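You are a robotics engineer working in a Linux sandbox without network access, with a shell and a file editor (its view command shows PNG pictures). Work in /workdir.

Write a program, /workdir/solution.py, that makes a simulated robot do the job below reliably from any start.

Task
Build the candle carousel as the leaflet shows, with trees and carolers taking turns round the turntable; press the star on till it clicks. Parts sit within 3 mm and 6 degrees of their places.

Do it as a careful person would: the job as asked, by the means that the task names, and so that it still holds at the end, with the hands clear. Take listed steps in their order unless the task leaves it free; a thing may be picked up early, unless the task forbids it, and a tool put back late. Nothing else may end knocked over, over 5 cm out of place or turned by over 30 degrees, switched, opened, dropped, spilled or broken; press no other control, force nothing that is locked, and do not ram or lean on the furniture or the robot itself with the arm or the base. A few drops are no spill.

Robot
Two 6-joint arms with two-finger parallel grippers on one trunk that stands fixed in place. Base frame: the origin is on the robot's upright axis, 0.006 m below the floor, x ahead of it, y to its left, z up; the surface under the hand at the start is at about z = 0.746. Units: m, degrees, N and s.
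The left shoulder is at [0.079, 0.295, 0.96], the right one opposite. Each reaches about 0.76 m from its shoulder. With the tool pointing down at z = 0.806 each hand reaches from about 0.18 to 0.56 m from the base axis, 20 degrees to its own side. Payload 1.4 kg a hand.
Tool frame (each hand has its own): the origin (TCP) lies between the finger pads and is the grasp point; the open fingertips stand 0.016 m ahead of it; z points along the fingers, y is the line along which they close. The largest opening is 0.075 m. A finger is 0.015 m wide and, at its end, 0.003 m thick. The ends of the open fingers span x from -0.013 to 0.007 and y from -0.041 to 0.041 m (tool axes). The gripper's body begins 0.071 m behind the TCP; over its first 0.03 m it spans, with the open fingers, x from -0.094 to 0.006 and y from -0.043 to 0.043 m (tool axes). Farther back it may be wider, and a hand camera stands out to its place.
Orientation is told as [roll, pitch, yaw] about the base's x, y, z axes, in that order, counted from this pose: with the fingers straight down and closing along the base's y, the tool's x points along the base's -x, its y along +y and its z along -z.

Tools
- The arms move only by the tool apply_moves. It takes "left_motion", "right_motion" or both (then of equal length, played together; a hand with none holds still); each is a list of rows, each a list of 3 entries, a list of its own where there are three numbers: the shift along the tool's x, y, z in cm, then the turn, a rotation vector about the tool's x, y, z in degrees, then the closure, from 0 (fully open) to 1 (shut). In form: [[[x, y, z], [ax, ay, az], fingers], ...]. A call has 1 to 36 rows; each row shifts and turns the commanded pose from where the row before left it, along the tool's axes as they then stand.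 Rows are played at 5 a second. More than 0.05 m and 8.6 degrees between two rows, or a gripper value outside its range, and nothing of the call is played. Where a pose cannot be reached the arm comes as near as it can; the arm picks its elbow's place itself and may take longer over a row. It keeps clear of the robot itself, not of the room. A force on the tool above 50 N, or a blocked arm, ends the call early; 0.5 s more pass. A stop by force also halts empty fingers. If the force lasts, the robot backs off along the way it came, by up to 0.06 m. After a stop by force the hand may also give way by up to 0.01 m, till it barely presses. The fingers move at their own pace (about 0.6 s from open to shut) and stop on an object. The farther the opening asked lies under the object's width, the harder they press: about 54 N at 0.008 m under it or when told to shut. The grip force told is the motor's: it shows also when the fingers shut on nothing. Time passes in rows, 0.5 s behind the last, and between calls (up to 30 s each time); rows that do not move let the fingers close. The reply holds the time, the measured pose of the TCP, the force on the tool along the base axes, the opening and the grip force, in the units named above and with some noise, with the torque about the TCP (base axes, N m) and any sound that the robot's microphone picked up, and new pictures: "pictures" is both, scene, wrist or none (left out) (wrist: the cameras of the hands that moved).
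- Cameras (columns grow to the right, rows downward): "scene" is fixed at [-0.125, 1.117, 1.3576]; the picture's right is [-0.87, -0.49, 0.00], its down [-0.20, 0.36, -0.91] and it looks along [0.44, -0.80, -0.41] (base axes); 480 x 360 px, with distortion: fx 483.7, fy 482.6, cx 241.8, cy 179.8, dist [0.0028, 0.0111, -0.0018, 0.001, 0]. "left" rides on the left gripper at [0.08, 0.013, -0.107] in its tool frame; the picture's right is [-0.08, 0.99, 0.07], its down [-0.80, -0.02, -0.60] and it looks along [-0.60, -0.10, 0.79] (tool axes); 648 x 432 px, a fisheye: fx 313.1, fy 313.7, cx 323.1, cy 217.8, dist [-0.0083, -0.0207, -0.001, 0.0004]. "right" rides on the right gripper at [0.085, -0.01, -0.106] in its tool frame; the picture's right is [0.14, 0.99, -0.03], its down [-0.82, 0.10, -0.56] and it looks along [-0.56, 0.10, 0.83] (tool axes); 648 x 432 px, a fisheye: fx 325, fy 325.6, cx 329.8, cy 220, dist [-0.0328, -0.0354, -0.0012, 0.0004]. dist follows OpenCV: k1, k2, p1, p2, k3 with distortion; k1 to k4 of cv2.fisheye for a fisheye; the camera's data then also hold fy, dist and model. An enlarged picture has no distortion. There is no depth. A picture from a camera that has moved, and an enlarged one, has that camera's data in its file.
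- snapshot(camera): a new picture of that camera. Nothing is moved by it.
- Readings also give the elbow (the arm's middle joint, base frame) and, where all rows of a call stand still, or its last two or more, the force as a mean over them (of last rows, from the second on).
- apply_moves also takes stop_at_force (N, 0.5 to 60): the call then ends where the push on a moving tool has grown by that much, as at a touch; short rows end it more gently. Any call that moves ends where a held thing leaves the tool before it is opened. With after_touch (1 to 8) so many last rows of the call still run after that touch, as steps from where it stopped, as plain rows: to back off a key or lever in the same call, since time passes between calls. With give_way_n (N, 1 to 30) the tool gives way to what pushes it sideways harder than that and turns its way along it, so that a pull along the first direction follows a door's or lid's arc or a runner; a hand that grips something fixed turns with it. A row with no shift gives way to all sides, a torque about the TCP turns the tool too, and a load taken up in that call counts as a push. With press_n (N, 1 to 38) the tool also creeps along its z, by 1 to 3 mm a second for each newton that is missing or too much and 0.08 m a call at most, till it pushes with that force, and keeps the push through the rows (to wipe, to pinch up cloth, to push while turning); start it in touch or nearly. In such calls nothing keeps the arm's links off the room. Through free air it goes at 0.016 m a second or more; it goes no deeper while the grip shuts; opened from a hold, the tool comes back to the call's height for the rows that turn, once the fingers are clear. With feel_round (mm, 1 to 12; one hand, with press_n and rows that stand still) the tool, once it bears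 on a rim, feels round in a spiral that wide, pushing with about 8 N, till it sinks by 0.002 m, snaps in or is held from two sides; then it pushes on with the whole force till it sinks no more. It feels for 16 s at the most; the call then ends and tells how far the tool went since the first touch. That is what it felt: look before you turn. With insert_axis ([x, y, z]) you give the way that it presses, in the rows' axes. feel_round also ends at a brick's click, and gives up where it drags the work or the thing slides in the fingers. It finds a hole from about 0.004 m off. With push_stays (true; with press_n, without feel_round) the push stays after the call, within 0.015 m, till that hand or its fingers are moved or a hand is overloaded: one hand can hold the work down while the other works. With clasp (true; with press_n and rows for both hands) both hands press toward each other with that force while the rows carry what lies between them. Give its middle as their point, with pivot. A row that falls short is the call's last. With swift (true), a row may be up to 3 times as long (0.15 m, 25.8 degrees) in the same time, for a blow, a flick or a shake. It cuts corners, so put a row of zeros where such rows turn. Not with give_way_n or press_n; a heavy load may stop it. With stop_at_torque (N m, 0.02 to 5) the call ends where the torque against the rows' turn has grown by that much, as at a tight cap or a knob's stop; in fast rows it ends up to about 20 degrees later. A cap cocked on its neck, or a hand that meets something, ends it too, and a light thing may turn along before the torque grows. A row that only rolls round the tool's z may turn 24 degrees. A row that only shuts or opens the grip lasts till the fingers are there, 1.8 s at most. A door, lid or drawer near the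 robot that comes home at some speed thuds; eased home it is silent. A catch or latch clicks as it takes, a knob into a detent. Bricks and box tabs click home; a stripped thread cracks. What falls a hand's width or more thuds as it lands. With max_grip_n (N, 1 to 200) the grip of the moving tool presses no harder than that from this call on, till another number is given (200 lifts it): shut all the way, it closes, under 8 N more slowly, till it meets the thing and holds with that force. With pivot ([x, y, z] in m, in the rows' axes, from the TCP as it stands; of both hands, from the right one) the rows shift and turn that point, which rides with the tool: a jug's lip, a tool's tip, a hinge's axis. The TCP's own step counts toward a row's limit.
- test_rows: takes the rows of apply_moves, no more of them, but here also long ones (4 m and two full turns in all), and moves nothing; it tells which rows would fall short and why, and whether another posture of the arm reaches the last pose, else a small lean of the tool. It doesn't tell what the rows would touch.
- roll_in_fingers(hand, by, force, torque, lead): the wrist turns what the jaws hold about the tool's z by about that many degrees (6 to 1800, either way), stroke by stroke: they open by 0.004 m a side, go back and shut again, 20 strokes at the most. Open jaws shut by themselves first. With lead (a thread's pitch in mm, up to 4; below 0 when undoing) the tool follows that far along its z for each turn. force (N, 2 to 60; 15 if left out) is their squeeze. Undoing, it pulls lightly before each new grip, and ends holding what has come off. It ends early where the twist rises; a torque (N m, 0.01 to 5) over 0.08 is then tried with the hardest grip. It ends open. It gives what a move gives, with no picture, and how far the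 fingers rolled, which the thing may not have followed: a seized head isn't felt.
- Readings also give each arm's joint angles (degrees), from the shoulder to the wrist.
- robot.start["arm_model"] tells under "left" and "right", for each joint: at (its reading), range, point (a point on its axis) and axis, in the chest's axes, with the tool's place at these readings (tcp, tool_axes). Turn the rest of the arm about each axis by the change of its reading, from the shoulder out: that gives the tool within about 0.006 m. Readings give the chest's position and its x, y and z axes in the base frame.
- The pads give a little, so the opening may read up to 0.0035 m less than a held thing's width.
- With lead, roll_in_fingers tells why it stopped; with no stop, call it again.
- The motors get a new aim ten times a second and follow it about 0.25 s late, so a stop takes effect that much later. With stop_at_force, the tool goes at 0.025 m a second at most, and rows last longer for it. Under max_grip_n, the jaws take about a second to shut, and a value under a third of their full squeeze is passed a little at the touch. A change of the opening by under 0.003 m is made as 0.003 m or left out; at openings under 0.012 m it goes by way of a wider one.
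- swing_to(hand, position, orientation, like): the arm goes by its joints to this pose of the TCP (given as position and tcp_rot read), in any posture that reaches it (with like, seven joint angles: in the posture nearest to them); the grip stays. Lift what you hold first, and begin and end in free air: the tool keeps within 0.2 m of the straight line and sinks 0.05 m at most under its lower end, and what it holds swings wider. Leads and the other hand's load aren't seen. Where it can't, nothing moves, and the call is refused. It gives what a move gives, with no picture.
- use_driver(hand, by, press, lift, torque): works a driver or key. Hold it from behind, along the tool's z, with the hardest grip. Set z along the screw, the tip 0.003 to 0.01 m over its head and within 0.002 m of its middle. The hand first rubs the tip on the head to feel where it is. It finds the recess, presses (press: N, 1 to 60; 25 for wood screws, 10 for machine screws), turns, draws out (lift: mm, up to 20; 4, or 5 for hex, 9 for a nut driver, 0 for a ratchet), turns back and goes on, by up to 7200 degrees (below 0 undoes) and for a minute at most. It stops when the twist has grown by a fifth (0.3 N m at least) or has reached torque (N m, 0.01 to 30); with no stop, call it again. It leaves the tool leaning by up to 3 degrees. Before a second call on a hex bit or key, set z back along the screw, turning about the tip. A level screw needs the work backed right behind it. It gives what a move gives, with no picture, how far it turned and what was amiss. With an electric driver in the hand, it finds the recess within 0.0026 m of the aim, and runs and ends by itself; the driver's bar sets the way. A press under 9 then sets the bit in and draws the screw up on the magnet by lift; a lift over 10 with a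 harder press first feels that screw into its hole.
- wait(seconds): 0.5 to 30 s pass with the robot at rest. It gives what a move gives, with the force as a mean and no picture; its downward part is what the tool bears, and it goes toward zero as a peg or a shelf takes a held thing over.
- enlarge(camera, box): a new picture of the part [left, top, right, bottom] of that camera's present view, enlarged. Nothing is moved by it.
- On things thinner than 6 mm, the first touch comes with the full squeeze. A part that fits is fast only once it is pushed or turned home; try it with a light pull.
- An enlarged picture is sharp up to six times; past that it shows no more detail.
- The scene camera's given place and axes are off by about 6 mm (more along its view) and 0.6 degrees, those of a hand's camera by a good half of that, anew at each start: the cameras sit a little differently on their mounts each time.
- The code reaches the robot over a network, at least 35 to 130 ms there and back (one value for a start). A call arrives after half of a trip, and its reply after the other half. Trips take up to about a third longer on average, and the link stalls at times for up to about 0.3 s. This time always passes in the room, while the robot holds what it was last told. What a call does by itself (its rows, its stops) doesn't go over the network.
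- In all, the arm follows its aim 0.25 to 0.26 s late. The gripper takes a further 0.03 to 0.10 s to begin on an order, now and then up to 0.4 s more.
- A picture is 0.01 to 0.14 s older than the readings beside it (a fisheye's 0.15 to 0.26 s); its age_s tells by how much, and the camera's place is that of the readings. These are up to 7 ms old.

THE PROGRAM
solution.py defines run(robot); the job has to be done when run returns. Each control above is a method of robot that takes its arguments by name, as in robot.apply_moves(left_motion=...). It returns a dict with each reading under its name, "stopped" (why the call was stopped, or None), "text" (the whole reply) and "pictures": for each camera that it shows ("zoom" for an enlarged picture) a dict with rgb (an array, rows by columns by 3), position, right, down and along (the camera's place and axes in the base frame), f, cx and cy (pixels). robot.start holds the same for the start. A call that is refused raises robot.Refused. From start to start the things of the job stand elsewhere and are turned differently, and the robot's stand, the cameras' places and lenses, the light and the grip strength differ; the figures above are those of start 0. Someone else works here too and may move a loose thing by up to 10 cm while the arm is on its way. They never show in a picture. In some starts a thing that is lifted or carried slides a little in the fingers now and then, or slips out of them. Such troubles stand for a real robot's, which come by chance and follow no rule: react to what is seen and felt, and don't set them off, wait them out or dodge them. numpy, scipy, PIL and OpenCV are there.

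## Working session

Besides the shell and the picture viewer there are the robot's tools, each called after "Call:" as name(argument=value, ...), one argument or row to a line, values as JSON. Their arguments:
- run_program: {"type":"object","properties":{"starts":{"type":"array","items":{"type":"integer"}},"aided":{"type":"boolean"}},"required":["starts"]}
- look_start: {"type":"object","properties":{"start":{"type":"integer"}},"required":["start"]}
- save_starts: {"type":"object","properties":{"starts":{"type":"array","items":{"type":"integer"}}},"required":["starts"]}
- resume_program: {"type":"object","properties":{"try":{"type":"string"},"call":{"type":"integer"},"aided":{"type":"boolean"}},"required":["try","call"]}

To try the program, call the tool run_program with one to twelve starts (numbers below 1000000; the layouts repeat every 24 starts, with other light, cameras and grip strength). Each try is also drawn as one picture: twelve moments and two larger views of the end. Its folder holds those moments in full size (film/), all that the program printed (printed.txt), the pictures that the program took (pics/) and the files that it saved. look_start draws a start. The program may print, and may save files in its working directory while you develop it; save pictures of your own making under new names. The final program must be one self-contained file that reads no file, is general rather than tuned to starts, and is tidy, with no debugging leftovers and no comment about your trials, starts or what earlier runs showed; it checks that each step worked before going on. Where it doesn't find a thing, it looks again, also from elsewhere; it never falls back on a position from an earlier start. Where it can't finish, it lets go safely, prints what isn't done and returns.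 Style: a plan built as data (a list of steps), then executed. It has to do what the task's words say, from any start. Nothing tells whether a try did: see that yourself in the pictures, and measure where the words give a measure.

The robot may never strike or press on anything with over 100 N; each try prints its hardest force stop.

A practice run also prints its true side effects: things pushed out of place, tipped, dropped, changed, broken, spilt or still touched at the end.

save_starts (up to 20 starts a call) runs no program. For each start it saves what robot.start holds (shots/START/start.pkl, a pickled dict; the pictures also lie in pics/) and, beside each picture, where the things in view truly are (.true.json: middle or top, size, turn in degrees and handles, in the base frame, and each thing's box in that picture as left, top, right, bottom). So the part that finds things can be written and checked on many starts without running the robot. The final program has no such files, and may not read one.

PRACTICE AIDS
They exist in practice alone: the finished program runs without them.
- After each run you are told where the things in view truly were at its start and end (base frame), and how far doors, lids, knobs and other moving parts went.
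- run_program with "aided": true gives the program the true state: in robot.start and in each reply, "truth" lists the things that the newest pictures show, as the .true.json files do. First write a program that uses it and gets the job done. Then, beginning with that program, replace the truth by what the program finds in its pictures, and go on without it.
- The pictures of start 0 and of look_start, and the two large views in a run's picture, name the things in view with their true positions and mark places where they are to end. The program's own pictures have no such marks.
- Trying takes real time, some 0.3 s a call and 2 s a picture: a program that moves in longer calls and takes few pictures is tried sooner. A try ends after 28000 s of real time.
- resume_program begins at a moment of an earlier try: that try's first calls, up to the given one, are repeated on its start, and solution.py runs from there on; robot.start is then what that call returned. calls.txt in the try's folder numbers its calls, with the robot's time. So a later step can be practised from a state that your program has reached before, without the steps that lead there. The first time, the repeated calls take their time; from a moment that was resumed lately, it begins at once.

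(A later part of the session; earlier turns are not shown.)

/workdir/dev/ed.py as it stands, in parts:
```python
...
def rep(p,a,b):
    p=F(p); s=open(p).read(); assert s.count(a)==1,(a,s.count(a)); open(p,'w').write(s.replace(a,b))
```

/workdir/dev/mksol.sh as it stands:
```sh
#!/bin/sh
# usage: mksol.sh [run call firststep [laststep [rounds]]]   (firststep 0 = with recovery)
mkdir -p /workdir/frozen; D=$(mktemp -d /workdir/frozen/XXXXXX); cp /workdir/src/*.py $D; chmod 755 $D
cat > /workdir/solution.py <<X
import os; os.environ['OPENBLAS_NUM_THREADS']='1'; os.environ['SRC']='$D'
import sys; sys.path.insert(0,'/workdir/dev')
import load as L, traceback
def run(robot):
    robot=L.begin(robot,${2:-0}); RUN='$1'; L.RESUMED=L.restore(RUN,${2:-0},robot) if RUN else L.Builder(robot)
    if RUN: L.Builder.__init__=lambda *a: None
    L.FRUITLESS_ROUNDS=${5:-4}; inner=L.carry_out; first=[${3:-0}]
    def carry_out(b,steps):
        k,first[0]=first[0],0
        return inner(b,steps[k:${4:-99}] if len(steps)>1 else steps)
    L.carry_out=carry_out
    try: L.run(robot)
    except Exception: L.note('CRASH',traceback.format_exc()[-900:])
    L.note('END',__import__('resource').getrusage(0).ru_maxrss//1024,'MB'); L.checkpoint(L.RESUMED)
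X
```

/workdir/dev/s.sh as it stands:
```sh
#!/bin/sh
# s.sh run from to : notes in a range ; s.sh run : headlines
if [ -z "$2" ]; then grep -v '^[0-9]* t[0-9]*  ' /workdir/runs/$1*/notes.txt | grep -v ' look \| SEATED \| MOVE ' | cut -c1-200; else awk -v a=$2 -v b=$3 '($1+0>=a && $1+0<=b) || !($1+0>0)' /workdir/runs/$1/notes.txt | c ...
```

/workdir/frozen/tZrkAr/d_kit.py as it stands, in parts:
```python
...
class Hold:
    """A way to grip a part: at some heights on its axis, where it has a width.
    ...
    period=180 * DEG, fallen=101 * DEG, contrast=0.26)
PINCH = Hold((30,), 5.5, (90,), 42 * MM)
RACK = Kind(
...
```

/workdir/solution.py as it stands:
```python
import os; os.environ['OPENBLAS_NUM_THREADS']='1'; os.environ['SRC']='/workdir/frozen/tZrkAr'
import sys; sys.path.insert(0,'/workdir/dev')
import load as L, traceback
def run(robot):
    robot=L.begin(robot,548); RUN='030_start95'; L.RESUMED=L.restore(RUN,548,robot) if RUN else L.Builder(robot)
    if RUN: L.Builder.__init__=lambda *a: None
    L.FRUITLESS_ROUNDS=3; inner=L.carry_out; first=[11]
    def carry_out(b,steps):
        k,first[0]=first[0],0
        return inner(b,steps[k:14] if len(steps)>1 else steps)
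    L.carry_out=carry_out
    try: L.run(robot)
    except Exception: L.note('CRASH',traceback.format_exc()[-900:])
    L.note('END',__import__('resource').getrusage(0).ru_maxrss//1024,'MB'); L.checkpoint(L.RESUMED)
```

```bash
cd /workdir/dev && python - <<'E'
from ed import *
rep('d','PINCH = Hold((30,), 5.5','PINCH = Hold((33,), 5.5')
E
cat ../src/i_bench.py
```

```text
# ---------------------------------------------------------------- getting to know the bench

ROUND_THE_BASE = [box((125, 900), (-900, 900), (0, 170), spun(angle)) for angle in np.arange(4) * 90 * DEG]
FAN_SWEEP = [Turned([(0, 2), (90, 2), (90, 16.5), (0, 16.5)])]
LEAFLET = [Block([(x, y, z) for y in (-340, 340) for x, z in ((135, 0), (600, 0), (190, 300), (600, 300))])]


class Bench:
    """The arms and all that is known about the things on the table."""

    def __init__(self, robot):
        self.arms = [Arm(robot, hand) for hand in HANDS]
        self.calibrated, self.table, self.scale, self.zone = False, TABLE_HEIGHT, 1.0, pose()
        self.base = Body(BASE, BASE.solids, local=pose((0.48, 0, self.table)))
        self.things, self.lost, self.seated, self.boards = [], [], {}, np.zeros((0, 3))
        self.keep_out = [Body(None, [box((0, 1000), (-800, 800), (700, 915))])]

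    def other(self, arm):
        return self.arms[arm is self.arms[0]]

    def built(self):
        """The base and what has been put on it."""
        return [thing for thing in self.things if self.base in thing.chain()]

    def loose(self):
        return [thing for thing in self.things if thing.parent is None and thing.kind in KIT]

    def space(self, arm, without=(), alone=False, also=()):
        bodies = [thing for thing in self.things if thing not in without and thing is not arm.held] + list(also)
        bodies += [Body(None, FAN_SWEEP, self.scale, fan.world) for fan in bodies if fan.kind is FAN and fan.parent]
        return Space(arm, self.table, bodies + self.keep_out + [SHELF] + ([] if alone else [self.other(arm).bulk()]))

    def picture(self, arm, points=None):
        picture, other = arm.picture(points), self.other(arm)
        picture.screens += [other.bulk(), gripper(other.tool, other.opening)]
        return picture

    def spots(self, spacing):
        """Places on the table where parts may be."""
        x, y = grid(np.arange(-0.3, 0.12, spacing), np.arange(-0.55, 0.55, spacing))
        return place(self.zone, np.c_[x, y, 0 * x])

    def travel(self, arm, goal):
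        if arm.held is None and arm.opening > arm.asked_opening + 4 * MM:
            arm.set_fingers(arm.asked_opening)
        stations, narrow = self.space(arm).route(goal, max(arm.opening, arm.asked_opening), arm.load())
        arm.drift = np.zeros(6)
        arm.follow(stations, np.where(narrow, 0.09, 0.22 if arm.held is None else 0.16))

    def travel_with_priority(self, arm, goals):
        """Go to the first of these postures; the other arm makes way for all of them. Tells whether it had to."""
        other = self.other(arm)
        if Space(arm, 0, [other.bulk()]).gaps(*arm.balls(goals, WIDEST, load=arm.load())).min() > 25 * MM:
            with suppress(NoWay):
                self.travel(arm, goals[0])
                return False
        rests = other.rests()
        gaps = Space(other, 0, arm.sweep(goals)).gaps(*other.balls(rests, WIDEST), 2 * WIDE_BERTH)
        self.travel(other, rests[gaps.round(3).argmax()])
        self.travel(arm, goals[0])
        return True

    def stand_by(self, arm, opening=WIDEST):
        if travel_time(arm.rests(), arm.joints).min() > 0.1:
            self.travel(arm, arm.rests()[0])
        if arm.held is None and arm.asked_opening != opening:
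            arm.set_fingers(opening)

    def take_view(self, arm, target, distances, rate, also=(), choices=25):
        """Take an arm to the view of a target that is rated best."""
        joints = self.space(arm, also=also).viewpoints(target, distances, choices)
        merits = np.array([rate(arm.outlook(Frame(tool)), posture)
                           for posture, tool in zip(joints, tool_pose(arm.hand, joints))])
        for k in peaks(joints, merits - 0.15 * travel_time(joints, arm.joints), 0.3, 6):
            with suppress(NoWay):
                self.travel(arm, joints[k])
                return arm.set_fingers(WIDEST) if arm.asked_opening < WIDEST else None
        raise NoWay(f"the {arm.hand} arm has no place to look from")

    def view_from_elsewhere(self, arm, target, earlier):
        """Take the arm to a view of the target in a posture that differs from the earlier ones."""
        def rate(outlook, posture):
            way = outlook.camera.position - target
            novelty = min([2.2] + [travel_time(posture, before) for before in earlier])
            return novelty + 4 * outlook.shows(around, [blocker]).mean() + 5 * min(unit(way)[2], 0.7) - 4 * norm(way)

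        blocker, around = self.other(arm).bulk(), target + np.r_[ring_of(6, 0.07), [0 * UP]]
        self.take_view(arm, target, np.arange(0.2, 0.5, 0.04), rate)

    def find_mount(self, arm):
        """Find where the camera sits by the look of the fingers."""
        picture = arm.picture(place(arm.tool.world, np.array([(0, -45, 35), (0, 45, 35), (6, 0, -50)]) * MM))
        fingers = Body(None, picture.screens[0].solids[:4], parent=arm.tool)
        picture.screens = []
        fit = Fit([picture], [fingers], {picture.camera: leeway(picture.camera, 3.5 * MM, 0.3 * DEG)})
        fit.seek(picture, [fingers], 9 * MM).settle(4 * MM, 3 * MM, 2 * MM, 1 * MM, 0.5 * MM)
        if fit.support(fingers) > 0.3:
            arm.mount = picture.camera.local
        return fit.support(fingers)

    def sight_base(self, arm, reach):
        """The base's pose in the camera's frame, as if of nominal size, or None."""
        base = Body(BASE, BASE.solids, self.scale, self.base.world)
        picture = arm.picture(base.point(ring_of(8, 125) + 15 * UP))
        fit = Fit([picture], [base], {base: leeway(base, 10 * MM, 3 * DEG)}, [self.other(arm).bulk()])
        fit.seek(picture, [base], reach).settle(6 * MM, 4 * MM, 3 * MM, 2 * MM, MM, MM)
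        if fit.support(base) > 0.45:
            seen = inverse(picture.camera.world) @ base.world
            return arm, arm.motors - arm.play_taken, pose(seen[:3, 3] / self.scale, seen[:3, :3])
        return None

    def calibrate(self, sightings, mounts):
        """Find the joints' errors, the kit's size and the base's place that explain the sightings."""
        def adopt(values):
            for arm, mount, own in zip(self.arms, mounts, values[5:].reshape(2, -1)):
                arm.errors = USUAL_ERRORS + own[:8] * ERROR_SPREAD
                arm.mount = nudged(pose(), own[8:] * np.repeat([0.6 * MM, 0.35 * DEG], 3)) @ mount
            self.scale = self.base.scale = 1 + 0.05 * values[4]
            self.table = TABLE_HEIGHT + 0.012 * values[2]
            self.base.world = pose((*values[:2], self.table)) @ spun(10 * values[3])

        def misfit(values):
            adopt(values)
            twists = []
            for arm, motors, seen in sightings:
                camera = tool_pose(arm.hand, motors + arm.slack(motors)) @ arm.mount
                base = camera @ pose(seen[:3, 3] * self.scale, seen[:3, :3])
                twists += [(base[:3, 3] - self.base.position) / MM, base[:2, 2] / (0.25 * DEG),
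                           [wrap(yaw_of(base) - 10 * values[3], BASE.period) / (0.25 * DEG)]]
            return np.concatenate(twists + [values])

        guess = np.r_[self.base.position[:2], 0, yaw_of(self.base.world) / 10, np.zeros(29)]
        result = least_squares(misfit, guess, method="lm", max_nfev=4 * 34)
        adopt(result.x)
        for arm in self.arms:
            arm.refresh()
        return result.fun

    def get_bearings(self):
        """Find the base, and learn from views of it where the hands and their cameras truly are."""
        for arm in self.arms:
            self.stand_by(arm, 0.03)
        for arm in self.arms:
            self.find_mount(arm)
        mounts, sightings = [arm.mount for arm in self.arms], []
        for arm in self.arms[::-1]:
            self.stand_by(self.other(arm))
            postures, count = [], 0
            while count < 5:
                if len(postures) > 10:
                    raise Trouble("the base was not found")
                if postures:
                    aside = np.array([0.03, 0.13 * (-1) ** len(postures), 0]) * (count < 3)
                    self.view_from_elsewhere(arm, self.base.position + aside, postures)
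                postures.append(arm.joints)
                if not count and spot_base(arm.picture(), self.base) < FAINTLY_SEEN:
                    continue
                sighting = self.sight_base(arm, 30 * MM)
                if sighting:
                    count += 1
                    sightings.append(sighting)
                    self.calibrate(sightings, mounts)
                if count > 2:
                    self.zone = pose(self.base.position) @ spun(wrap(yaw_of(self.base.world), BASE.period))
                    self.keep_out = [Body(None, solids, local=self.zone) for solids in (LEAFLET, ROUND_THE_BASE)]
                    self.things = [self.base]
        self.base.world, self.calibrated = self.zone, True

    def find_base_again(self):
        """Find the base anew; what is on it goes with it."""
        base, postures = self.base, []
        for arm in self.arms * 2:
            probe = Body(BASE, BASE.solids, self.scale, pose((*base.position[:2], self.table)))
            self.stand_by(self.other(arm))
            self.view_from_elsewhere(arm, probe.position, postures)
            postures.append(arm.joints)
            if spot_base(self.picture(arm), probe) >= FAINTLY_SEEN:
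                yaw = yaw_of(base.world) + wrap(yaw_of(probe.world) - yaw_of(base.world), BASE.period)
                base.world = pose((*probe.position[:2], self.table)) @ spun(yaw)
                picture = self.picture(arm, base.point(octagon(110)))
                loose = {base: leeway(base, (8 * MM, 8 * MM, 0), (0, 0, 3 * DEG)),
                         arm.tool: leeway(arm.tool, MM, 0.3 * DEG)}
                fit = Fit([picture], [base], loose, self.things).seek(picture, [base], 15 * MM)
                if fit.settle(6 * MM, 4 * MM, 3 * MM, 2 * MM, MM).support(base) > 0.45:
                    return
        raise Trouble("the base was not found")

    def look_over(self, points, pictures, part=None):
        """Add the picture that adds most to what the earlier ones show of these points; gives the arm that took it."""
        def quality(picture):
            ways = picture.camera.position - points
            steepness = ramp(unit(ways)[:, 2], 0.3, 0.6) * (1 - 0.5 * ramp(unit(ways)[:, 2], 0.9, 1))
            seen = picture.shows(points, blockers) * (0.4 + 0.6 * picture.covers(points, 30))
            return seen * ramp(norm(ways), 0.6, 0.25) * steepness, unit(ways)

        def rate(outlook, _):
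            worth, ways = quality(outlook)
            for before, old_ways in earlier:
                worth = worth * (1 - before * ramp(norm(ways - old_ways), 0.7, 0))
            return 8 * np.average(worth, weights=need * near)

        blockers = [thing for thing in self.things if thing.kind is not RACK and thing is not part]
        earlier = [quality(picture) for picture in pictures]
        need = np.prod([np.ones(len(points))] + [1 - 0.7 * worth for worth, _ in earlier], 0)
        close = np.exp(-(cdist(points, points) / 0.2) ** 2)
        near = close[np.argmax(close @ need)]
        target = np.average(points, 0, need * near)
        for arm in sorted(self.arms, key=lambda each: norm(SHOULDER[each.hand] - target)):
            if self.other(arm).bulk().distance(target + 0.15 * UP[None], np.ones(1)) < 0.15:
                self.stand_by(self.other(arm))
            with suppress(NoWay):
                self.take_view(arm, target, (0.25, 0.3, 0.35, 0.42), rate, choices=np.inf)
                pictures.append(self.picture(arm))
                return arm
        raise NoWay("there is no place to look from")

    def look_closer(self, part, pictures):
        return self.look_over(place(part.world, part.skeleton()[:8]) + 8 * MM * UP, pictures, part)

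    def fit_closely(self, arm, part, reach):
        """Fit a part to an enlarged picture, from several headings if need be; gives the share of its edges seen."""
        close = self.picture(arm, (part.hull()[:, None] + ring_of(4, reach / 2)).reshape(-1, 3))
        upright = lean_of(part.world) < 8 * DEG and part.kind not in (TURNTABLE, CROSS, FAN)
        angles = np.array([0.7, 0.7, 5 * bool(part.kind.period)] if upright else [7, 7, 7]) * DEG
        shifts, start, middle, trials = reach * np.array([0.4, 0.4, 0.27]), part.world, part.middle, []
        for yaw in (0, -14, 14, -28, 28) if lies(start) or part.kind is STAR else (0,):
            part.world = pose(middle) @ spun(yaw * DEG) @ pose(-middle) @ start
            fit = Fit([close], [part], {part: leeway(part, shifts, angles, middle)}, self.things)
            fit.seek(close, [part], reach).settle(3 * MM, 2.5 * MM, 2 * MM, 1.5 * MM, MM, 0.7 * MM)
            support = sum(t.support() @ rarity(t.normals) * ramp(len(t.points), 0, 50) for t in fit.traces)
            trials.append((support, part.world))
            if support > 0.7:
                break
        support, part.world = max(trials, key=lambda trial: trial[0])
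        note("  close", part.kind.name, twist_between(start, part.world) / UNITS, [t[0] for t in trials])
        return support

    def stands_scrutiny(self, part, pictures, leniency):
        """Look closely at a part that the pictures show faintly; tells whether an enlarged picture bears it out."""
        arm = self.look_closer(part, pictures)
        merit, middle = Sighting(pictures, part, self.things).merit, part.middle
        support = self.fit_closely(arm, part, 18 * MM)
        part.world = shifted(part.world, (middle - part.middle) / 2)
        note(" " * bool(support + 0.3 * merit > 0.47 + 0.75 * part.kind.contrast) + "scrutiny", part.kind.name, part.middle / MM, lean_of(part.world) / DEG, "merit", merit, support, "spare", support + 0.3 * merit - 0.47 - 0.75 * part.kind.contrast)
        may_be_an_edge = lies(part.world) and merit < 0.2
        return not may_be_an_edge and support + 0.3 * merit > 0.47 + 0.75 * part.kind.contrast - leniency

    def missing(self):
        kinds = [thing.kind for thing in self.things]
        return [kind for kind, count in KIT.items() for _ in range(count - kinds.count(kind))]

    def still_lost(self):
        """The parts, as they were last known, that have not been found again."""
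        return [part for part in self.lost
                if part.kind in self.missing() and not any(overlap(part, other) for other in self.loose())]

    def survey(self):
        """Pictures of all places where parts may be, and points that stand for these places."""
        x, y, z = grid(np.arange(-0.24, 0.07, 0.06), np.arange(-0.45, 0.46, 0.06), (0.02, 0.09))
        pictures, points = [], place(self.zone, np.c_[x, y, z])
        open_to_view = points[:, 0] > SHELF.hull()[:, 0].max() - 0.02
        for side in [y > 0.1] * 5 + [np.abs(y) < 0.1] * 2 * bool(self.lost) + [y < -0.1] * 3:
            self.look_over(points[side & open_to_view], pictures)
        return pictures, points[open_to_view]

    def take_stock(self):
        """Look the table over, again and again, for the parts that are not built in."""
        def likely(places, effort):
            """At every other try, just the places near where missing parts were last known to be."""
            if not self.lost or effort % 2 == 0:
                return places
            apart = cdist(places[:, :2], [part.middle[:2] for part in self.lost]).min(1)
            return places[apart < apart.min() + 0.09 + 0.02 * effort]

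        self.lost = self.still_lost() + self.loose()
        self.keep_out += self.lost
        self.things = [thing for thing in self.things if thing not in self.lost]
        pictures, points = self.survey()
        spots, phantoms = self.spots(3 * MM), []
        radii = norm(self.base.own(spots))
        spots[:, 2] += np.select([(radii < 0.047) & bool(self.seated), radii < 0.1], [36 * self.scale, 17], 4) * MM
        for effort in range(6):
            for _ in range(2 * bool(effort)):
                self.look_over(likely(points, effort), pictures)
            if not any(thing.kind is RACK for thing in self.things):
                self.things += find_rack(pictures, self.spots(3 * MM), self.scale)
            sightings = find_parts(pictures, self.missing(), self.things, self.lost, likely(spots, effort), self.scale,
                                   phantoms, effort)
            self.things += [sighting.body for sighting in sightings]
            note("stock", len(pictures), [(s.body.kind.name, round(s.merit, 2)) for s in sightings if not s.is_beyond_doubt()], [k.name for k in self.missing()])
            for part in (sighting.body for sighting in sightings if not sighting.is_beyond_doubt()):
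                self.things.remove(part)
                (self.things if self.stands_scrutiny(part, pictures, 0.03 * effort) else phantoms).append(part)
            self.lost = self.still_lost()
            if not self.missing():
                break
        self.keep_out[1:] = self.lost
        spots = self.spots(8 * MM)
        amount, seen = np.sum([picture.sample("warm", spots) for picture in pictures], 0)
        self.boards = spots[(amount > 0.75 * seen) & (norm(spots - self.base.position) > 0.125)]

    def find_nearby(self, part, picture):
        """Find a loose part in a picture, near where it was taken to be."""
        steps, others = np.arange(-36, 37, 3) * MM, [thing for thing in self.things if thing is not part]
        spots = np.c_[tuple(grid(part.middle[0] + steps, part.middle[1] + steps, [part.hull()[:, 2].min()]))]
        sightings = find_parts([picture], [part.kind], others, [], spots, self.scale)
        note("NEARBY", part.kind.name, [(s.merit, twist_between(part.world, s.body.world) / UNITS) for s in sightings])
        if not sightings or sightings[0].merit < 2 * BARELY_SEEN:
            raise Trouble(f"the {part.kind.name} is not where it was")
        part.world = sightings[0].body.world

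    def look_at(self, arm, part):
        """Learn from close by where the hand is among the things, and just how a part lies."""
        whole = self.picture(arm)
        near = [thing for thing in self.things if norm(thing.middle - part.middle) < 0.25
                and share_in_sight(whole, thing, self.things) > 0.2]
        if part not in near:
            raise Trouble(f"the {part.kind.name} is out of sight")
        loose = {thing: leeway(thing, 1.5 * MM, 0) for thing in near if thing.parent is None and thing.kind is not RACK}
        fit = Fit([whole], near, {arm.tool: leeway(arm.tool, 4 * MM, 0.6 * DEG), **loose}, self.things)
        before = arm.tool.world  # dev
        fit.seek(whole, near, 14 * MM).settle(4 * MM, 3 * MM, 2 * MM, 1.5 * MM)
        note("  near", twist_between(before, arm.tool.world) / UNITS, [(t.kind.name[:3], fit.support(t), paint_score([whole], t.kind.marks, t.world[None], t.scale)[0]) for t in near if share_in_sight(whole, t, self.things) > 0.7 and (fit.support(t) < t.kind.contrast or paint_score([whole], t.kind.marks, t.world[None], t.scale)[0] < .15)])
        arm.trust_tool()
        for thing in [thing for thing in near if thing in self.loose() and fit.misses(thing)]:
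            self.find_nearby(thing, whole)
        before, least = part.world, 0.3 + 0.4 * part.kind.contrast
        if self.fit_closely(arm, part, 7 * MM) < least:
            part.world = before
            if part in self.loose():
                self.find_nearby(part, whole)
            if self.fit_closely(arm, part, 12 * MM) < least:
                part.world = before
                raise Trouble(f"the {part.kind.name} is not where it was")
```

```bash
cd /workdir && sed -n 276,302p src/j_handling.py; cat src/a_geometry.py | head -40; cat dev/build.py; grep -h END runs/030*/notes.txt
```

```text
    def pass_gate(self, arm, over, gate, stop):
        """Lower the held part through a hole's mouth to the height stop, circling more widely at each try."""
        for radius in (0, 1.5 * MM, 2.5 * MM, 2.5 * MM, 3.5 * MM):
            self.line_up(arm, lambda: over(gate + 5))
            heights = np.r_[np.linspace(gate + 2, gate - 3, 13 if radius else 2), np.linspace(gate - 5, stop, 4)]
            wrist = forward(arm.hand, arm.joints)[3, :3, 3] - arm.held.position
            aside = radius * heading(1.25 * np.arange(len(heights))) + 2.5 * MM * unit(wrist) * [1, 1, 0]
            poses = shifted(np.array([over(height) for height in heights]), aside * (heights > gate - 5)[:, None])
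            arm.follow([arm.solve(self.tool_for(arm, poses))[0]], [0.018 if radius else 0.025])
            self.sight_load(arm)
            note(" home", radius / MM, twist_between(arm.held.world, over(max(stop, 0))) / UNITS)
            off = arm.held.position - over(gate)[:3, 3]
            if off[2] < -2.2 * MM - min(norm(off[:2]), 2.5 * MM):
                return
            self.bring(arm, over(gate + 10), tries=0)
        self.bring(arm, shifted(arm.held.world, 15 * MM * UP), tries=0)
        raise Trouble(f"the {arm.held.kind.name} did not go in")

    def insert(self, move, seat):
        """Carry the held part over its seat, line it up by sight, and lower it till it is home."""
        def over(height):
            return pose(self.pose_of(seat)[:3, 3] + height * MM * self.scale * UP, move.goal[:3, :3])

        arm = move.arm
        poses = np.array([over(seat.gates[0] + HOVER), over(seat.gates[-1])])
        watched = self.watch(arm, poses)
import itertools
from collections.abc import Callable, Sequence
from contextlib import suppress
from dataclasses import dataclass, replace
from functools import lru_cache

import cv2
import numpy as np
from scipy.optimize import least_squares
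from scipy.sparse.csgraph import dijkstra
from scipy.spatial import ConvexHull
from scipy.spatial.distance import cdist
from scipy.spatial.transform import Rotation

MM = 0.001
DEG = np.pi / 180
UP = np.array([0.0, 0.0, 1.0])
HANDS = ("left", "right")
FINGERS_DOWN = np.diag([-1.0, 1.0, -1.0])


class Trouble(Exception):
    """A step did not work."""


# ---------------------------------------------------------------- geometry

def unit(v):
    v = np.asarray(v, float)
    return v / (np.linalg.norm(v, axis=-1, keepdims=True) + 1e-12)


def norm(v):
    return np.linalg.norm(v, axis=-1)


def turn(rotvec):
    rotvec = np.asarray(rotvec, float)
    return cv2.Rodrigues(rotvec)[0] if rotvec.ndim == 1 else Rotation.from_rotvec(rotvec).as_matrix()

import glob,re
s=''.join(open(f).read() for f in sorted(glob.glob('/workdir/src/*.py')))
out=[l for l in s.split('\n') if not re.match(r'\s*(note|checkpoint)\(',l) and not l.endswith('# dev')]
import sys
t='\n'.join(out); compile(t,'solution','exec'); open(sys.argv[1] if len(sys.argv)>1 else '/workdir/solution.py','w').write(t)
print(len(out),'lines; long:',[i+1 for i,l in enumerate(out) if len(l)>120])
588 t865 END 568 MB
550 t838 END 571 MB
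583 t892 END 577 MB
608 t912 END 583 MB
695 t1303 END 581 MB
646 t962 END 581 MB
```

```bash
cd /workdir && python dev/build.py /tmp/sol.py && sh dev/mksol.sh '' '' '' '' 6 && df -h /workdir | tail -1
```

```text
2454 lines; long: []
/dev/vda        252G   11G   71G  13% /
```

Call:
run_program(
  starts=[76,77,78,92,94,119],
)

```text
start 76: the program ran to its end; ended at 963 s after 632 calls; force stops 0; side effects: none; picture: runs/032_start76/film.png
truly, at the start (base frame, m): carousel base middle [0.577, -0.105, 0.746], turned -100.0 degrees; carousel turntable middle [0.315, -0.491, 0.751], turned 148.0 degrees; green fir tree middle [0.519, 0.27, 0.757], turned 45.0 degrees; red caroler middle [0.424, 0.181, 0.76], turned 35.0 degrees; green fir tree middle [0.349, 0.08, 0.741], turned 67.0 degrees; red caroler middle [0.44, 0.289, 0.755], turned 53.0 degrees; carousel pillar middle [0.613, 0.213, 0.797], turned 14.0 degrees; carousel candle middle [0.536, 0.204, 0.769], turned -127.0 degrees; carousel pillar middle [0.584, 0.175, 0.797], turned 53.0 degrees; carousel candle middle [0.552, 0.165, 0.769], turned 41.0 degrees; carousel pillar middle [0.602, 0.105, 0.797], turned -34.0 degrees; carousel candle middle [0.546, 0.111, 0.769], turned 78.0 degrees; carousel pillar middle [0.597, 0.052, 0.797], turned -96.0 degrees; carousel candle middle [0.541, 0.057, 0.769], turned -96.0 degrees; carousel cross middle [0.448, -0.3, 0.748], turned -109.0 degrees; carousel spindle middle [0.447, 0.203, 0.81], turned 123.0 degrees
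truly, at the end (base frame, m): carousel base middle [0.409, -0.079, 0.746], turned -100.0 degrees; carousel turntable middle [0.409, -0.078, 0.769], turned -107.0 degrees; green fir tree middle [0.4, -0.107, 0.791], turned -105.0 degrees; red caroler middle [0.381, -0.07, 0.789], turned -52.0 degrees; green fir tree middle [0.418, -0.049, 0.791], turned -164.0 degrees; red caroler middle [0.438, -0.087, 0.789], turned 23.0 degrees; carousel pillar middle [0.461, -0.042, 0.808], turned -9.0 degrees; carousel candle middle [0.422, -0.001, 0.78], turned -150.0 degrees; carousel pillar middle [0.445, -0.13, 0.808], turned -18.0 degrees; carousel candle middle [0.331, -0.065, 0.78], turned 5.0 degrees; carousel pillar middle [0.357, -0.115, 0.808], turned -71.0 degrees; carousel candle middle [0.395, -0.157, 0.78], turned 127.0 degrees; carousel pillar middle [0.372, -0.027, 0.808], turned -118.0 degrees; carousel candle middle [0.487, -0.092, 0.78], turned 17.0 degrees; carousel cross middle [0.408, -0.079, 0.867], turned -100.0 degrees; carousel spindle middle [0.408, -0.079, 0.839], turned 87.0 degrees
The carousel is built.

start 77: the program ran to its end; ended at 778 s after 550 calls; force stops 0; side effects: none; picture: runs/032_start77/film.png
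truly, at the start (base frame, m): carousel base middle [0.467, 0.023, 0.753], turned -93.0 degrees; carousel turntable middle [0.371, -0.345, 0.764], turned 128.0 degrees; green fir tree middle [0.309, 0.378, 0.764], turned -124.0 degrees; red caroler middle [0.292, 0.271, 0.767], turned 111.0 degrees; green fir tree middle [0.243, 0.214, 0.764], turned -149.0 degrees; red caroler middle [0.358, 0.227, 0.767], turned 133.0 degrees; carousel pillar middle [0.466, 0.347, 0.803], turned -101.0 degrees; carousel candle middle [0.41, 0.344, 0.776], turned 127.0 degrees; carousel pillar middle [0.449, 0.295, 0.803], turned 147.0 degrees; carousel candle middle [0.387, 0.303, 0.776], turned -100.0 degrees; carousel pillar middle [0.472, 0.238, 0.803], turned -125.0 degrees; carousel candle middle [0.416, 0.235, 0.776], turned -106.0 degrees; carousel pillar middle [0.475, 0.184, 0.803], turned -87.0 degrees; carousel candle middle [0.419, 0.181, 0.776], turned -87.0 degrees; carousel cross middle [0.366, -0.238, 0.755], turned 95.0 degrees; carousel spindle middle [0.303, 0.311, 0.816], turned 115.0 degrees
truly, at the end (base frame, m): carousel base middle [0.389, 0.029, 0.753], turned -94.0 degrees; carousel turntable middle [0.389, 0.029, 0.775], turned 176.0 degrees; green fir tree middle [0.359, 0.031, 0.798], turned -159.0 degrees; red caroler middle [0.391, 0.059, 0.796], turned -148.0 degrees; green fir tree middle [0.419, 0.027, 0.798], turned -108.0 degrees; red caroler middle [0.387, -0.001, 0.796], turned 128.0 degrees; carousel pillar middle [0.431, -0.019, 0.815], turned 179.0 degrees; carousel candle middle [0.31, 0.035, 0.787], turned 76.0 degrees; carousel pillar middle [0.437, 0.071, 0.815], turned 83.0 degrees; carousel candle middle [0.469, 0.024, 0.787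], turned -150.0 degrees; carousel pillar middle [0.341, -0.013, 0.815], turned -174.0 degrees; carousel candle middle [0.394, 0.108, 0.787], turned -157.0 degrees; carousel pillar middle [0.347, 0.077, 0.815], turned -108.0 degrees; carousel candle middle [0.384, -0.051, 0.787], turned -33.0 degrees; carousel cross middle [0.389, 0.028, 0.874], turned 176.0 degrees; carousel spindle middle [0.389, 0.029, 0.846], turned 94.0 degrees
The carousel is built.

start 78: the program ran to its end; ended at 859 s after 572 calls; force stops 0; side effects: none; picture: runs/032_start78/film.png
truly, at the start (base frame, m): carousel base middle [0.482, 0.082, 0.754], turned -88.0 degrees; carousel turntable middle [0.344, -0.311, 0.765], turned 114.0 degrees; green fir tree middle [0.368, 0.434, 0.766], turned -89.0 degrees; red caroler middle [0.349, 0.325, 0.769], turned -170.0 degrees; green fir tree middle [0.274, 0.344, 0.766], turned -174.0 degrees; red caroler middle [0.369, 0.356, 0.769], turned -144.0 degrees; carousel pillar middle [0.512, 0.404, 0.807], turned 165.0 degrees; carousel candle middle [0.453, 0.4, 0.778], turned -6.0 degrees; carousel pillar middle [0.515, 0.347, 0.807], turned 166.0 degrees; carousel candle middle [0.456, 0.344, 0.778], turned 167.0 degrees; carousel pillar middle [0.518, 0.291, 0.807], turned -64.0 degrees; carousel candle middle [0.46, 0.287, 0.778], turned -31.0 degrees; carousel pillar middle [0.522, 0.234, 0.807], turned -87.0 degrees; carousel candle middle [0.463, 0.231, 0.778], turned -87.0 degrees; carousel cross middle [0.353, -0.163, 0.756], turned 102.0 degrees; carousel spindle middle [0.325, 0.382, 0.821], turned 12.0 degrees
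truly, at the end (base frame, m): carousel base middle [0.403, 0.069, 0.754], turned -89.0 degrees; carousel turntable middle [0.403, 0.07, 0.778], turned 90.0 degrees; green fir tree middle [0.404, 0.101, 0.802], turned -117.0 degrees; red caroler middle [0.435, 0.07, 0.799], turned 132.0 degrees; green fir tree middle [0.403, 0.039, 0.802], turned 172.0 degrees; red caroler middle [0.372, 0.07, 0.799], turned 52.0 degrees; carousel pillar middle [0.452, 0.023, 0.819], turned 137.0 degrees; carousel candle middle [0.32, 0.067, 0.79], turned -50.0 degrees; carousel pillar middle [0.357, 0.021, 0.819], turned 123.0 degrees; carousel candle middle [0.486, 0.072, 0.79], turned 110.0 degrees; carousel pillar middle [0.355, 0.115, 0.819], turned -91.0 degrees; carousel candle middle [0.405, -0.014, 0.79], turned -59.0 degrees; carousel pillar middle [0.449, 0.117, 0.819], turned -130.0 degrees; carousel candle middle [0.401, 0.152, 0.79], turned -130.0 degrees; carousel cross middle [0.403, 0.07, 0.881], turned 91.0 degrees; carousel spindle middle [0.404, 0.07, 0.851], turned -32.0 degrees
Could not put carolers and trees on the pegs in turns: the star is not where it was.
The carousel is built.

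start 92: the program ran to its end; ended at 933 s after 604 calls; force stops 0; side effects: none; picture: runs/032_start92/film.png
truly, at the start (base frame, m): carousel base middle [0.402, 0.081, 0.759], turned -89.0 degrees; carousel turntable middle [0.275, -0.292, 0.772], turned -81.0 degrees; green fir tree middle [0.344, 0.519, 0.754], turned -9.0 degrees; red caroler middle [0.236, 0.497, 0.753], turned -164.0 degrees; green fir tree middle [0.164, 0.478, 0.771], turned 151.0 degrees; red caroler middle [0.285, 0.326, 0.775], turned 169.0 degrees; carousel pillar middle [0.418, 0.427, 0.816], turned -152.0 degrees; carousel candle middle [0.355, 0.426, 0.785], turned 132.0 degrees; carousel pillar middle [0.419, 0.366, 0.816], turned -137.0 degrees; carousel candle middle [0.356, 0.365, 0.785], turned 121.0 degrees; carousel pillar middle [0.42, 0.306, 0.816], turned 15.0 degrees; carousel candle middle [0.357, 0.305, 0.785], turned 160.0 degrees; carousel pillar middle [0.421, 0.245, 0.816], turned -89.0 degrees; carousel candle middle [0.358, 0.244, 0.785], turned -89.0 degrees; carousel cross middle [0.227, -0.162, 0.762], turned 101.0 degrees; carousel spindle middle [0.234, 0.393, 0.831], turned -63.0 degrees
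truly, at the end (base frame, m): carousel base middle [0.402, 0.081, 0.759], turned -89.0 degrees; carousel turntable middle [0.402, 0.08, 0.785], turned -89.0 degrees; green fir tree middle [0.402, 0.114, 0.81], turned -55.0 degrees; red caroler middle [0.369, 0.079, 0.808], turned -11.0 degrees; green fir tree middle [0.403, 0.047, 0.81], turned -46.0 degrees; red caroler middle [0.435, 0.081, 0.808], turned 112.0 degrees; carousel pillar middle [0.351, 0.13, 0.828], turned 163.0 degrees; carousel candle middle [0.49, 0.083, 0.798], turned 73.0 degrees; carousel pillar middle [0.353, 0.029, 0.828], turned 163.0 degrees; carousel candle middle [0.313, 0.079, 0.798], turned 61.0 degrees; carousel pillar middle [0.452, 0.031, 0.828], turned -15.0 degrees; carousel candle middle [0.4, 0.17, 0.798], turned -125.0 degrees; carousel pillar middle [0.451, 0.132, 0.828], turned -102.0 degrees; carousel candle middle [0.403, -0.008, 0.798], turned -74.0 degrees; carousel cross middle [0.402, 0.08, 0.894], turned -179.0 degrees; carousel spindle middle [0.403, 0.08, 0.863], turned -92.0 degrees
Could not put the star on the fan: the left arm was stopped in row 5 (left hand): the held thing left the tool; the commanded pose is now the measured one.
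The carousel is built.

start 94: the program ran to its end; ended at 965 s after 666 calls; force stops 0; side effects: none; picture: runs/032_start94/film.png
truly, at the start (base frame, m): carousel base middle [0.418, -0.018, 0.762], turned -100.0 degrees; carousel turntable middle [0.266, -0.44, 0.767], turned -22.0 degrees; green fir tree middle [0.369, 0.306, 0.779], turned 113.0 degrees; red caroler middle [0.262, 0.298, 0.757], turned 71.0 degrees; green fir tree middle [0.227, 0.294, 0.773], turned 35.0 degrees; red caroler middle [0.31, 0.236, 0.777], turned 75.0 degrees; carousel pillar middle [0.491, 0.295, 0.814], turned -12.0 degrees; carousel candle middle [0.434, 0.301, 0.786], turned -145.0 degrees; carousel pillar middle [0.463, 0.234, 0.814], turned -150.0 degrees; carousel candle middle [0.428, 0.246, 0.786], turned -121.0 degrees; carousel pillar middle [0.458, 0.196, 0.814], turned 164.0 degrees; carousel candle middle [0.422, 0.19, 0.786], turned 2.0 degrees; carousel pillar middle [0.473, 0.128, 0.814], turned -96.0 degrees; carousel candle middle [0.416, 0.134, 0.786], turned -96.0 degrees; carousel cross middle [0.306, -0.219, 0.764], turned 87.0 degrees; carousel spindle middle [0.343, 0.27, 0.828], turned -47.0 degrees
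truly, at the end (base frame, m): carousel base middle [0.387, -0.031, 0.762], turned -100.0 degrees; carousel turntable middle [0.387, -0.031, 0.786], turned 94.0 degrees; green fir tree middle [0.386, -0.001, 0.809], turned 84.0 degrees; red caroler middle [0.357, -0.034, 0.807], turned 150.0 degrees; green fir tree middle [0.389, -0.063, 0.809], turned -131.0 degrees; red caroler middle [0.417, -0.03, 0.807], turned 18.0 degrees; carousel pillar middle [0.424, -0.085, 0.826], turned -38.0 degrees; carousel candle middle [0.402, 0.049, 0.798], turned 145.0 degrees; carousel pillar middle [0.333, -0.069, 0.826], turned 79.0 degrees; carousel candle middle [0.306, -0.017, 0.798], turned -146.0 degrees; carousel pillar middle [0.349, 0.023, 0.826], turned 123.0 degrees; carousel candle middle [0.373, -0.112, 0.798], turned 6.0 degrees; carousel pillar middle [0.44, 0.006, 0.826], turned -136.0 degrees; carousel candle middle [0.467, -0.046, 0.798], turned -121.0 degrees; carousel cross middle [0.387, -0.032, 0.887], turned 80.0 degrees; carousel spindle middle [0.387, -0.032, 0.858], turned -88.0 degrees
The carousel is built.

start 119: the program ran to its end; ended at 1091 s after 686 calls; force stops 0; side effects: none; picture: runs/032_start119/film.png
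truly, at the start (base frame, m): carousel base middle [0.401, 0.017, 0.749], turned -75.0 degrees; carousel turntable middle [0.35, -0.373, 0.759], turned 145.0 degrees; green fir tree middle [0.213, 0.238, 0.76], turned 8.0 degrees; red caroler middle [0.356, 0.399, 0.757], turned 36.0 degrees; green fir tree middle [0.319, 0.171, 0.765], turned -82.0 degrees; red caroler middle [0.273, 0.213, 0.763], turned 88.0 degrees; carousel pillar middle [0.405, 0.348, 0.799], turned 26.0 degrees; carousel candle middle [0.349, 0.339, 0.772], turned 109.0 degrees; carousel pillar middle [0.39, 0.307, 0.799], turned -146.0 degrees; carousel candle middle [0.357, 0.286, 0.772], turned -47.0 degrees; carousel pillar middle [0.394, 0.244, 0.799], turned 67.0 degrees; carousel candle middle [0.346, 0.219, 0.772], turned -5.0 degrees; carousel pillar middle [0.428, 0.187, 0.799], turned -82.0 degrees; carousel candle middle [0.373, 0.179, 0.772], turned -82.0 degrees; carousel cross middle [0.369, -0.215, 0.751], turned -85.0 degrees; carousel spindle middle [0.247, 0.3, 0.813], turned -174.0 degrees
truly, at the end (base frame, m): carousel base middle [0.401, 0.017, 0.749], turned -75.0 degrees; carousel turntable middle [0.402, 0.017, 0.771], turned -171.0 degrees; green fir tree middle [0.373, 0.013, 0.794], turned -98.0 degrees; red caroler middle [0.407, -0.013, 0.792], turned -118.0 degrees; green fir tree middle [0.432, 0.022, 0.794], turned 38.0 degrees; red caroler middle [0.398, 0.046, 0.792], turned 136.0 degrees; carousel pillar middle [0.347, 0.049, 0.811], turned -17.0 degrees; carousel candle middle [0.381, 0.094, 0.783], turned 7.0 degrees; carousel pillar middle [0.434, 0.072, 0.811], turned 127.0 degrees; carousel candle middle [0.325, -0.002, 0.783], turned -44.0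 degrees; carousel pillar middle [0.369, -0.038, 0.811], turned 25.0 degrees; carousel candle middle [0.478, 0.037, 0.783], turned -18.0 degrees; carousel pillar middle [0.456, -0.015, 0.811], turned -109.0 degrees; carousel candle middle [0.421, -0.06, 0.783], turned -49.0 degrees; carousel cross middle [0.402, 0.017, 0.87], turned -75.0 degrees; carousel spindle middle [0.402, 0.017, 0.841], turned 97.0 degrees
Could not put the star on the fan: there is no room to grip the star.
Could not find the base: the base was not found.
The carousel is built.
```

```bash
cd /workdir && for r in 78 92 119; do echo == $r; n=$(grep -m1 TROUBLE runs/032_start$r/notes.txt | cut -d' ' -f1); sh dev/s.sh 032_start$r $((n-14)) $((n+75)) 190 | grep -v -E "build|load|bring|INSPECT|lined|home" | head -34; done
```

```text
== 78
143 t234 SEATED tree [0.2 0.5 -0.0 -0.2 -0.4 0.0] (0.63 0.59) at [-0.3 -31.4 36.5]
143 t234 MOVE tree [0.0 32.1 18.0] left 1.77 tilt 0.00 (18 22)
145 t240   near [1.1 -0.9 1.0 -0.2 0.1 -0.0] ((sta 0.16 0.01))
145 t240 NEARBY star ()
145 t240 TROUBLE put carolers and trees on the pegs in turns : the star is not where it was 
175 t294 stock 10 ((spindle 0.67)) ()
178 t310   close spindle [0.1 2.4 -0.4 -0.7 0.6 -0.0] (0.94)
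178 t310  scrutiny spindle [341.2 384.2 814.9] 0.10 merit 0.73 0.94 spare 0.28
178 t310 BASE [423.0 69.7 733.0] [0.0 0.0 0.0]
178 t310 MOVE tree [0.0 32.1 18.0] left 1.90 tilt 16.00 (18 22)
180 t314   near [0.7 -0.4 0.2 -0.5 -0.2 -0.2] ((car 0.70 0.12))
181 t314   close tree [-0.4 -0.2 7.0 0.2 0.2 0.0] (0.82)
182 t316  approach [0.0 0.0 0.4 0.2 -0.2 0.0] [0.0 0.0 0.4 0.2 -0.2 0.0] open 36.80
183 t318  approach [-0.0 -0.3 -1.0 0.1 -0.2 0.0] [-0.0 -0.3 -1.0 0.1 -0.2 0.0] open 36.80
184 t319  approach [0.4 0.3 -0.3 0.0 -0.3 0.1] [0.4 0.3 -0.3 0.0 -0.3 0.1] open 36.80
185 t321  closed 22.30 of 23.35 [-0.2 -0.0 0.1 -0.0 0.1 -0.0] [-0.9 0.2 0.4]
205 t343 SEATED tree [-0.3 0.4 -0.5 0.0 1.7 -0.0] (0.58 0.56) at [0.6 32.8 36.0]
205 t343 MOVE caroler [-32.1 0.0 18.0] left 3.65 tilt 0.00 (15 19)
207 t348   near [0.4 1.7 -0.1 -0.3 -0.4 0.1] ()
208 t348   close caroler [0.4 0.2 2.1 -0.4 -0.7 0.0] (0.84)
209 t351  approach [0.0 0.3 0.7 0.1 0.1 0.0] [0.0 0.3 0.7 0.1 0.1 0.0] open 29.00
210 t352  approach [-0.2 -0.1 -0.9 0.1 -0.1 0.0] [-0.2 -0.1 -0.9 0.1 -0.1 0.0] open 29.00
211 t354  approach [0.4 -0.6 0.4 -0.1 0.0 0.0] [0.4 -0.6 0.4 -0.1 0.0 0.0] open 29.00
212 t355  closed 19.60 of 20.70 [-0.1 -0.0 0.0 0.0 -0.0 0.0] [0.6 -0.3 -0.3]
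== 92
497 t709 SEATED fan [-0.3 -0.8 -0.4 0.8 0.1 0.1] (0.78 0.72) at [1.4 -2.3 176.5]
497 t709 STAGE star left 11.34 for inf hold (21.60)
499 t731   near [1.6 -0.3 0.1 -0.4 -0.8 -0.2] ()
500 t731   close star [2.6 0.7 -0.6 -8.8 -6.2 -1.9] (0.89)
501 t733  approach [0.7 0.4 0.6 -0.0 0.0 -0.3] [0.7 0.4 0.6 -0.0 0.0 -0.3] open 52.90
504 t736  approach [1.3 0.7 0.6 0.1 -0.3 0.0] [0.1 0.3 0.1 0.0 -0.1 0.1] open 52.90
505 t738  approach [0.0 -0.2 -2.5 0.0 -0.0 0.2] [-0.2 -0.2 -1.5 0.0 -0.0 0.2] open 52.90
506 t740  closed 40.70 of 44.68 [0.0 -1.0 -0.8 -0.4 0.1 -0.0] [-0.5 0.1 2.0]
509 t746 TROUBLE put the star on the fan : the left arm was stopped in row 5 (left hand): the held thing left the tool; the commanded pose is now the measured one 
541 t815 stock 10 () ()
541 t815 BASE [405.1 72.9 738.6] [0.0 0.0 0.0]
541 t815 STAGE star left 5.49 for inf hold (6 3)
543 t837   near [1.2 -0.8 0.3 0.1 0.2 0.1] ()
544 t837   close star [-0.1 0.6 0.8 -1.1 -3.0 -0.3] (0.93)
545 t839  approach [0.5 -0.9 0.5 0.0 -0.2 -0.2] [0.5 -0.9 0.5 0.0 -0.2 -0.2] open 29.80
546 t841  approach [0.8 0.2 0.7 0.1 -0.3 -0.3] [0.8 0.2 0.7 0.1 -0.3 -0.3] open 29.80
547 t842  approach [0.8 0.4 0.5 0.1 -0.1 0.2] [0.8 0.4 0.5 0.1 -0.1 0.2] open 29.80
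548 t844  closed 20.80 of 19.24 [-3.6 -0.5 -2.6 -0.1 0.6 -0.2] [-0.1 -0.7 -0.2]
554 t858 MOVE star [0.0 0.0 33.0] left 2.56 tilt 80.00 (30)
556 t865   near [3.0 0.3 0.4 -0.2 1.5 -0.1] ()
557 t865   close star [1.5 0.7 -4.1 -1.5 4.1 3.2] (0.91)
558 t867  approach [0.8 0.4 0.7 0.1 -0.2 0.2] [0.8 0.4 0.7 0.1 -0.2 0.2] open 39.10
560 t869  approach [-0.9 1.6 -0.7 0.1 -0.0 0.1] [0.6 0.7 0.9 -0.1 -0.3 0.1] open 39.10
563 t873  approach [1.0 0.5 -3.2 0.2 -0.4 0.0] [1.0 0.4 -1.7 0.2 -0.2 0.0] open 39.10
564 t874  closed 30.00 of 31.01 [-1.1 0.0 -0.2 0.1 0.3 0.1] [-0.2 1.1 4.6]
583 t900 SEATED star [0.4 -0.0 -0.2 0.8 -0.9 -2.1] (0.68 0.63) at [1.0 -3.1 210.0]
583 t900 PRESS left 7.02 lever 85.41
== 119
551 t801 SEATED fan [-0.6 -0.4 -0.3 0.8 -0.1 -0.4] (0.68 0.62) at [-0.1 -1.9 176.4]
551 t801 STAGE star left 10.58 for inf hold (21.60)
554 t826   near [5.7 -5.8 2.6 -0.3 -0.1 -0.5] ()
555 t826   close star [0.4 0.8 -1.8 -5.9 -1.2 -0.0] (0.90)
555 t826 TROUBLE put the star on the fan : there is no room to grip the star 
571 t857 TROUBLE find the base : the base was not found 
599 t914 stock 10 () ()
599 t914 BASE [402.0 31.3 729.3] [0.0 0.0 0.0]
599 t914 STAGE star left 12.37 for inf hold (6 3)
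601 t937   near [5.0 -3.2 4.6 -0.1 -0.5 0.2] ((sta 0.17 0.43))
602 t937   close star [2.1 -5.0 0.1 5.0 -0.6 0.8] (0.88)
604 t940  approach [2.8 2.3 -0.1 0.2 -0.5 0.2] [-0.5 -0.2 -1.0 0.0 -0.1 0.0] open 25.20
606 t942  approach [-1.5 -0.8 -0.2 -0.0 -0.1 0.0] [0.4 -0.2 0.5 -0.0 0.0 0.2] open 25.20
611 t948  approach [-2.6 -1.4 -4.3 -0.3 0.1 -0.1] [-1.6 -0.8 -1.6 -0.2 0.2 0.1] open 25.20
612 t950  closed 15.70 of 17.26 [0.7 0.5 -1.2 0.5 -0.4 0.0] [0.1 1.2 2.0]
618 t962 STAGE star right 5.03 for 8.34 hold (6 3)
620 t987   near [-1.0 -0.0 -1.9 0.8 0.2 0.4] ((sta 0.08 0.40))
621 t987   close star [8.3 1.6 -0.3 7.7 13.3 -3.1] (0.93)
622 t989  approach [-0.3 0.3 -1.9 0.0 0.2 -0.0] [-0.3 0.3 -1.9 0.0 0.2 -0.0] open 24.90
623 t991  approach [-0.1 -0.0 0.5 0.1 0.0 -0.1] [-0.1 -0.0 0.5 0.1 0.0 -0.1] open 24.90
626 t994  approach [-0.9 -1.0 -3.4 -0.3 0.2 0.1] [-0.3 -2.4 -1.9 -0.4 0.0 -0.1] open 24.90
627 t996  closed 15.70 of 17.26 [-1.3 -0.2 -0.4 -0.0 0.3 0.2] [-0.8 -0.8 2.3]
```

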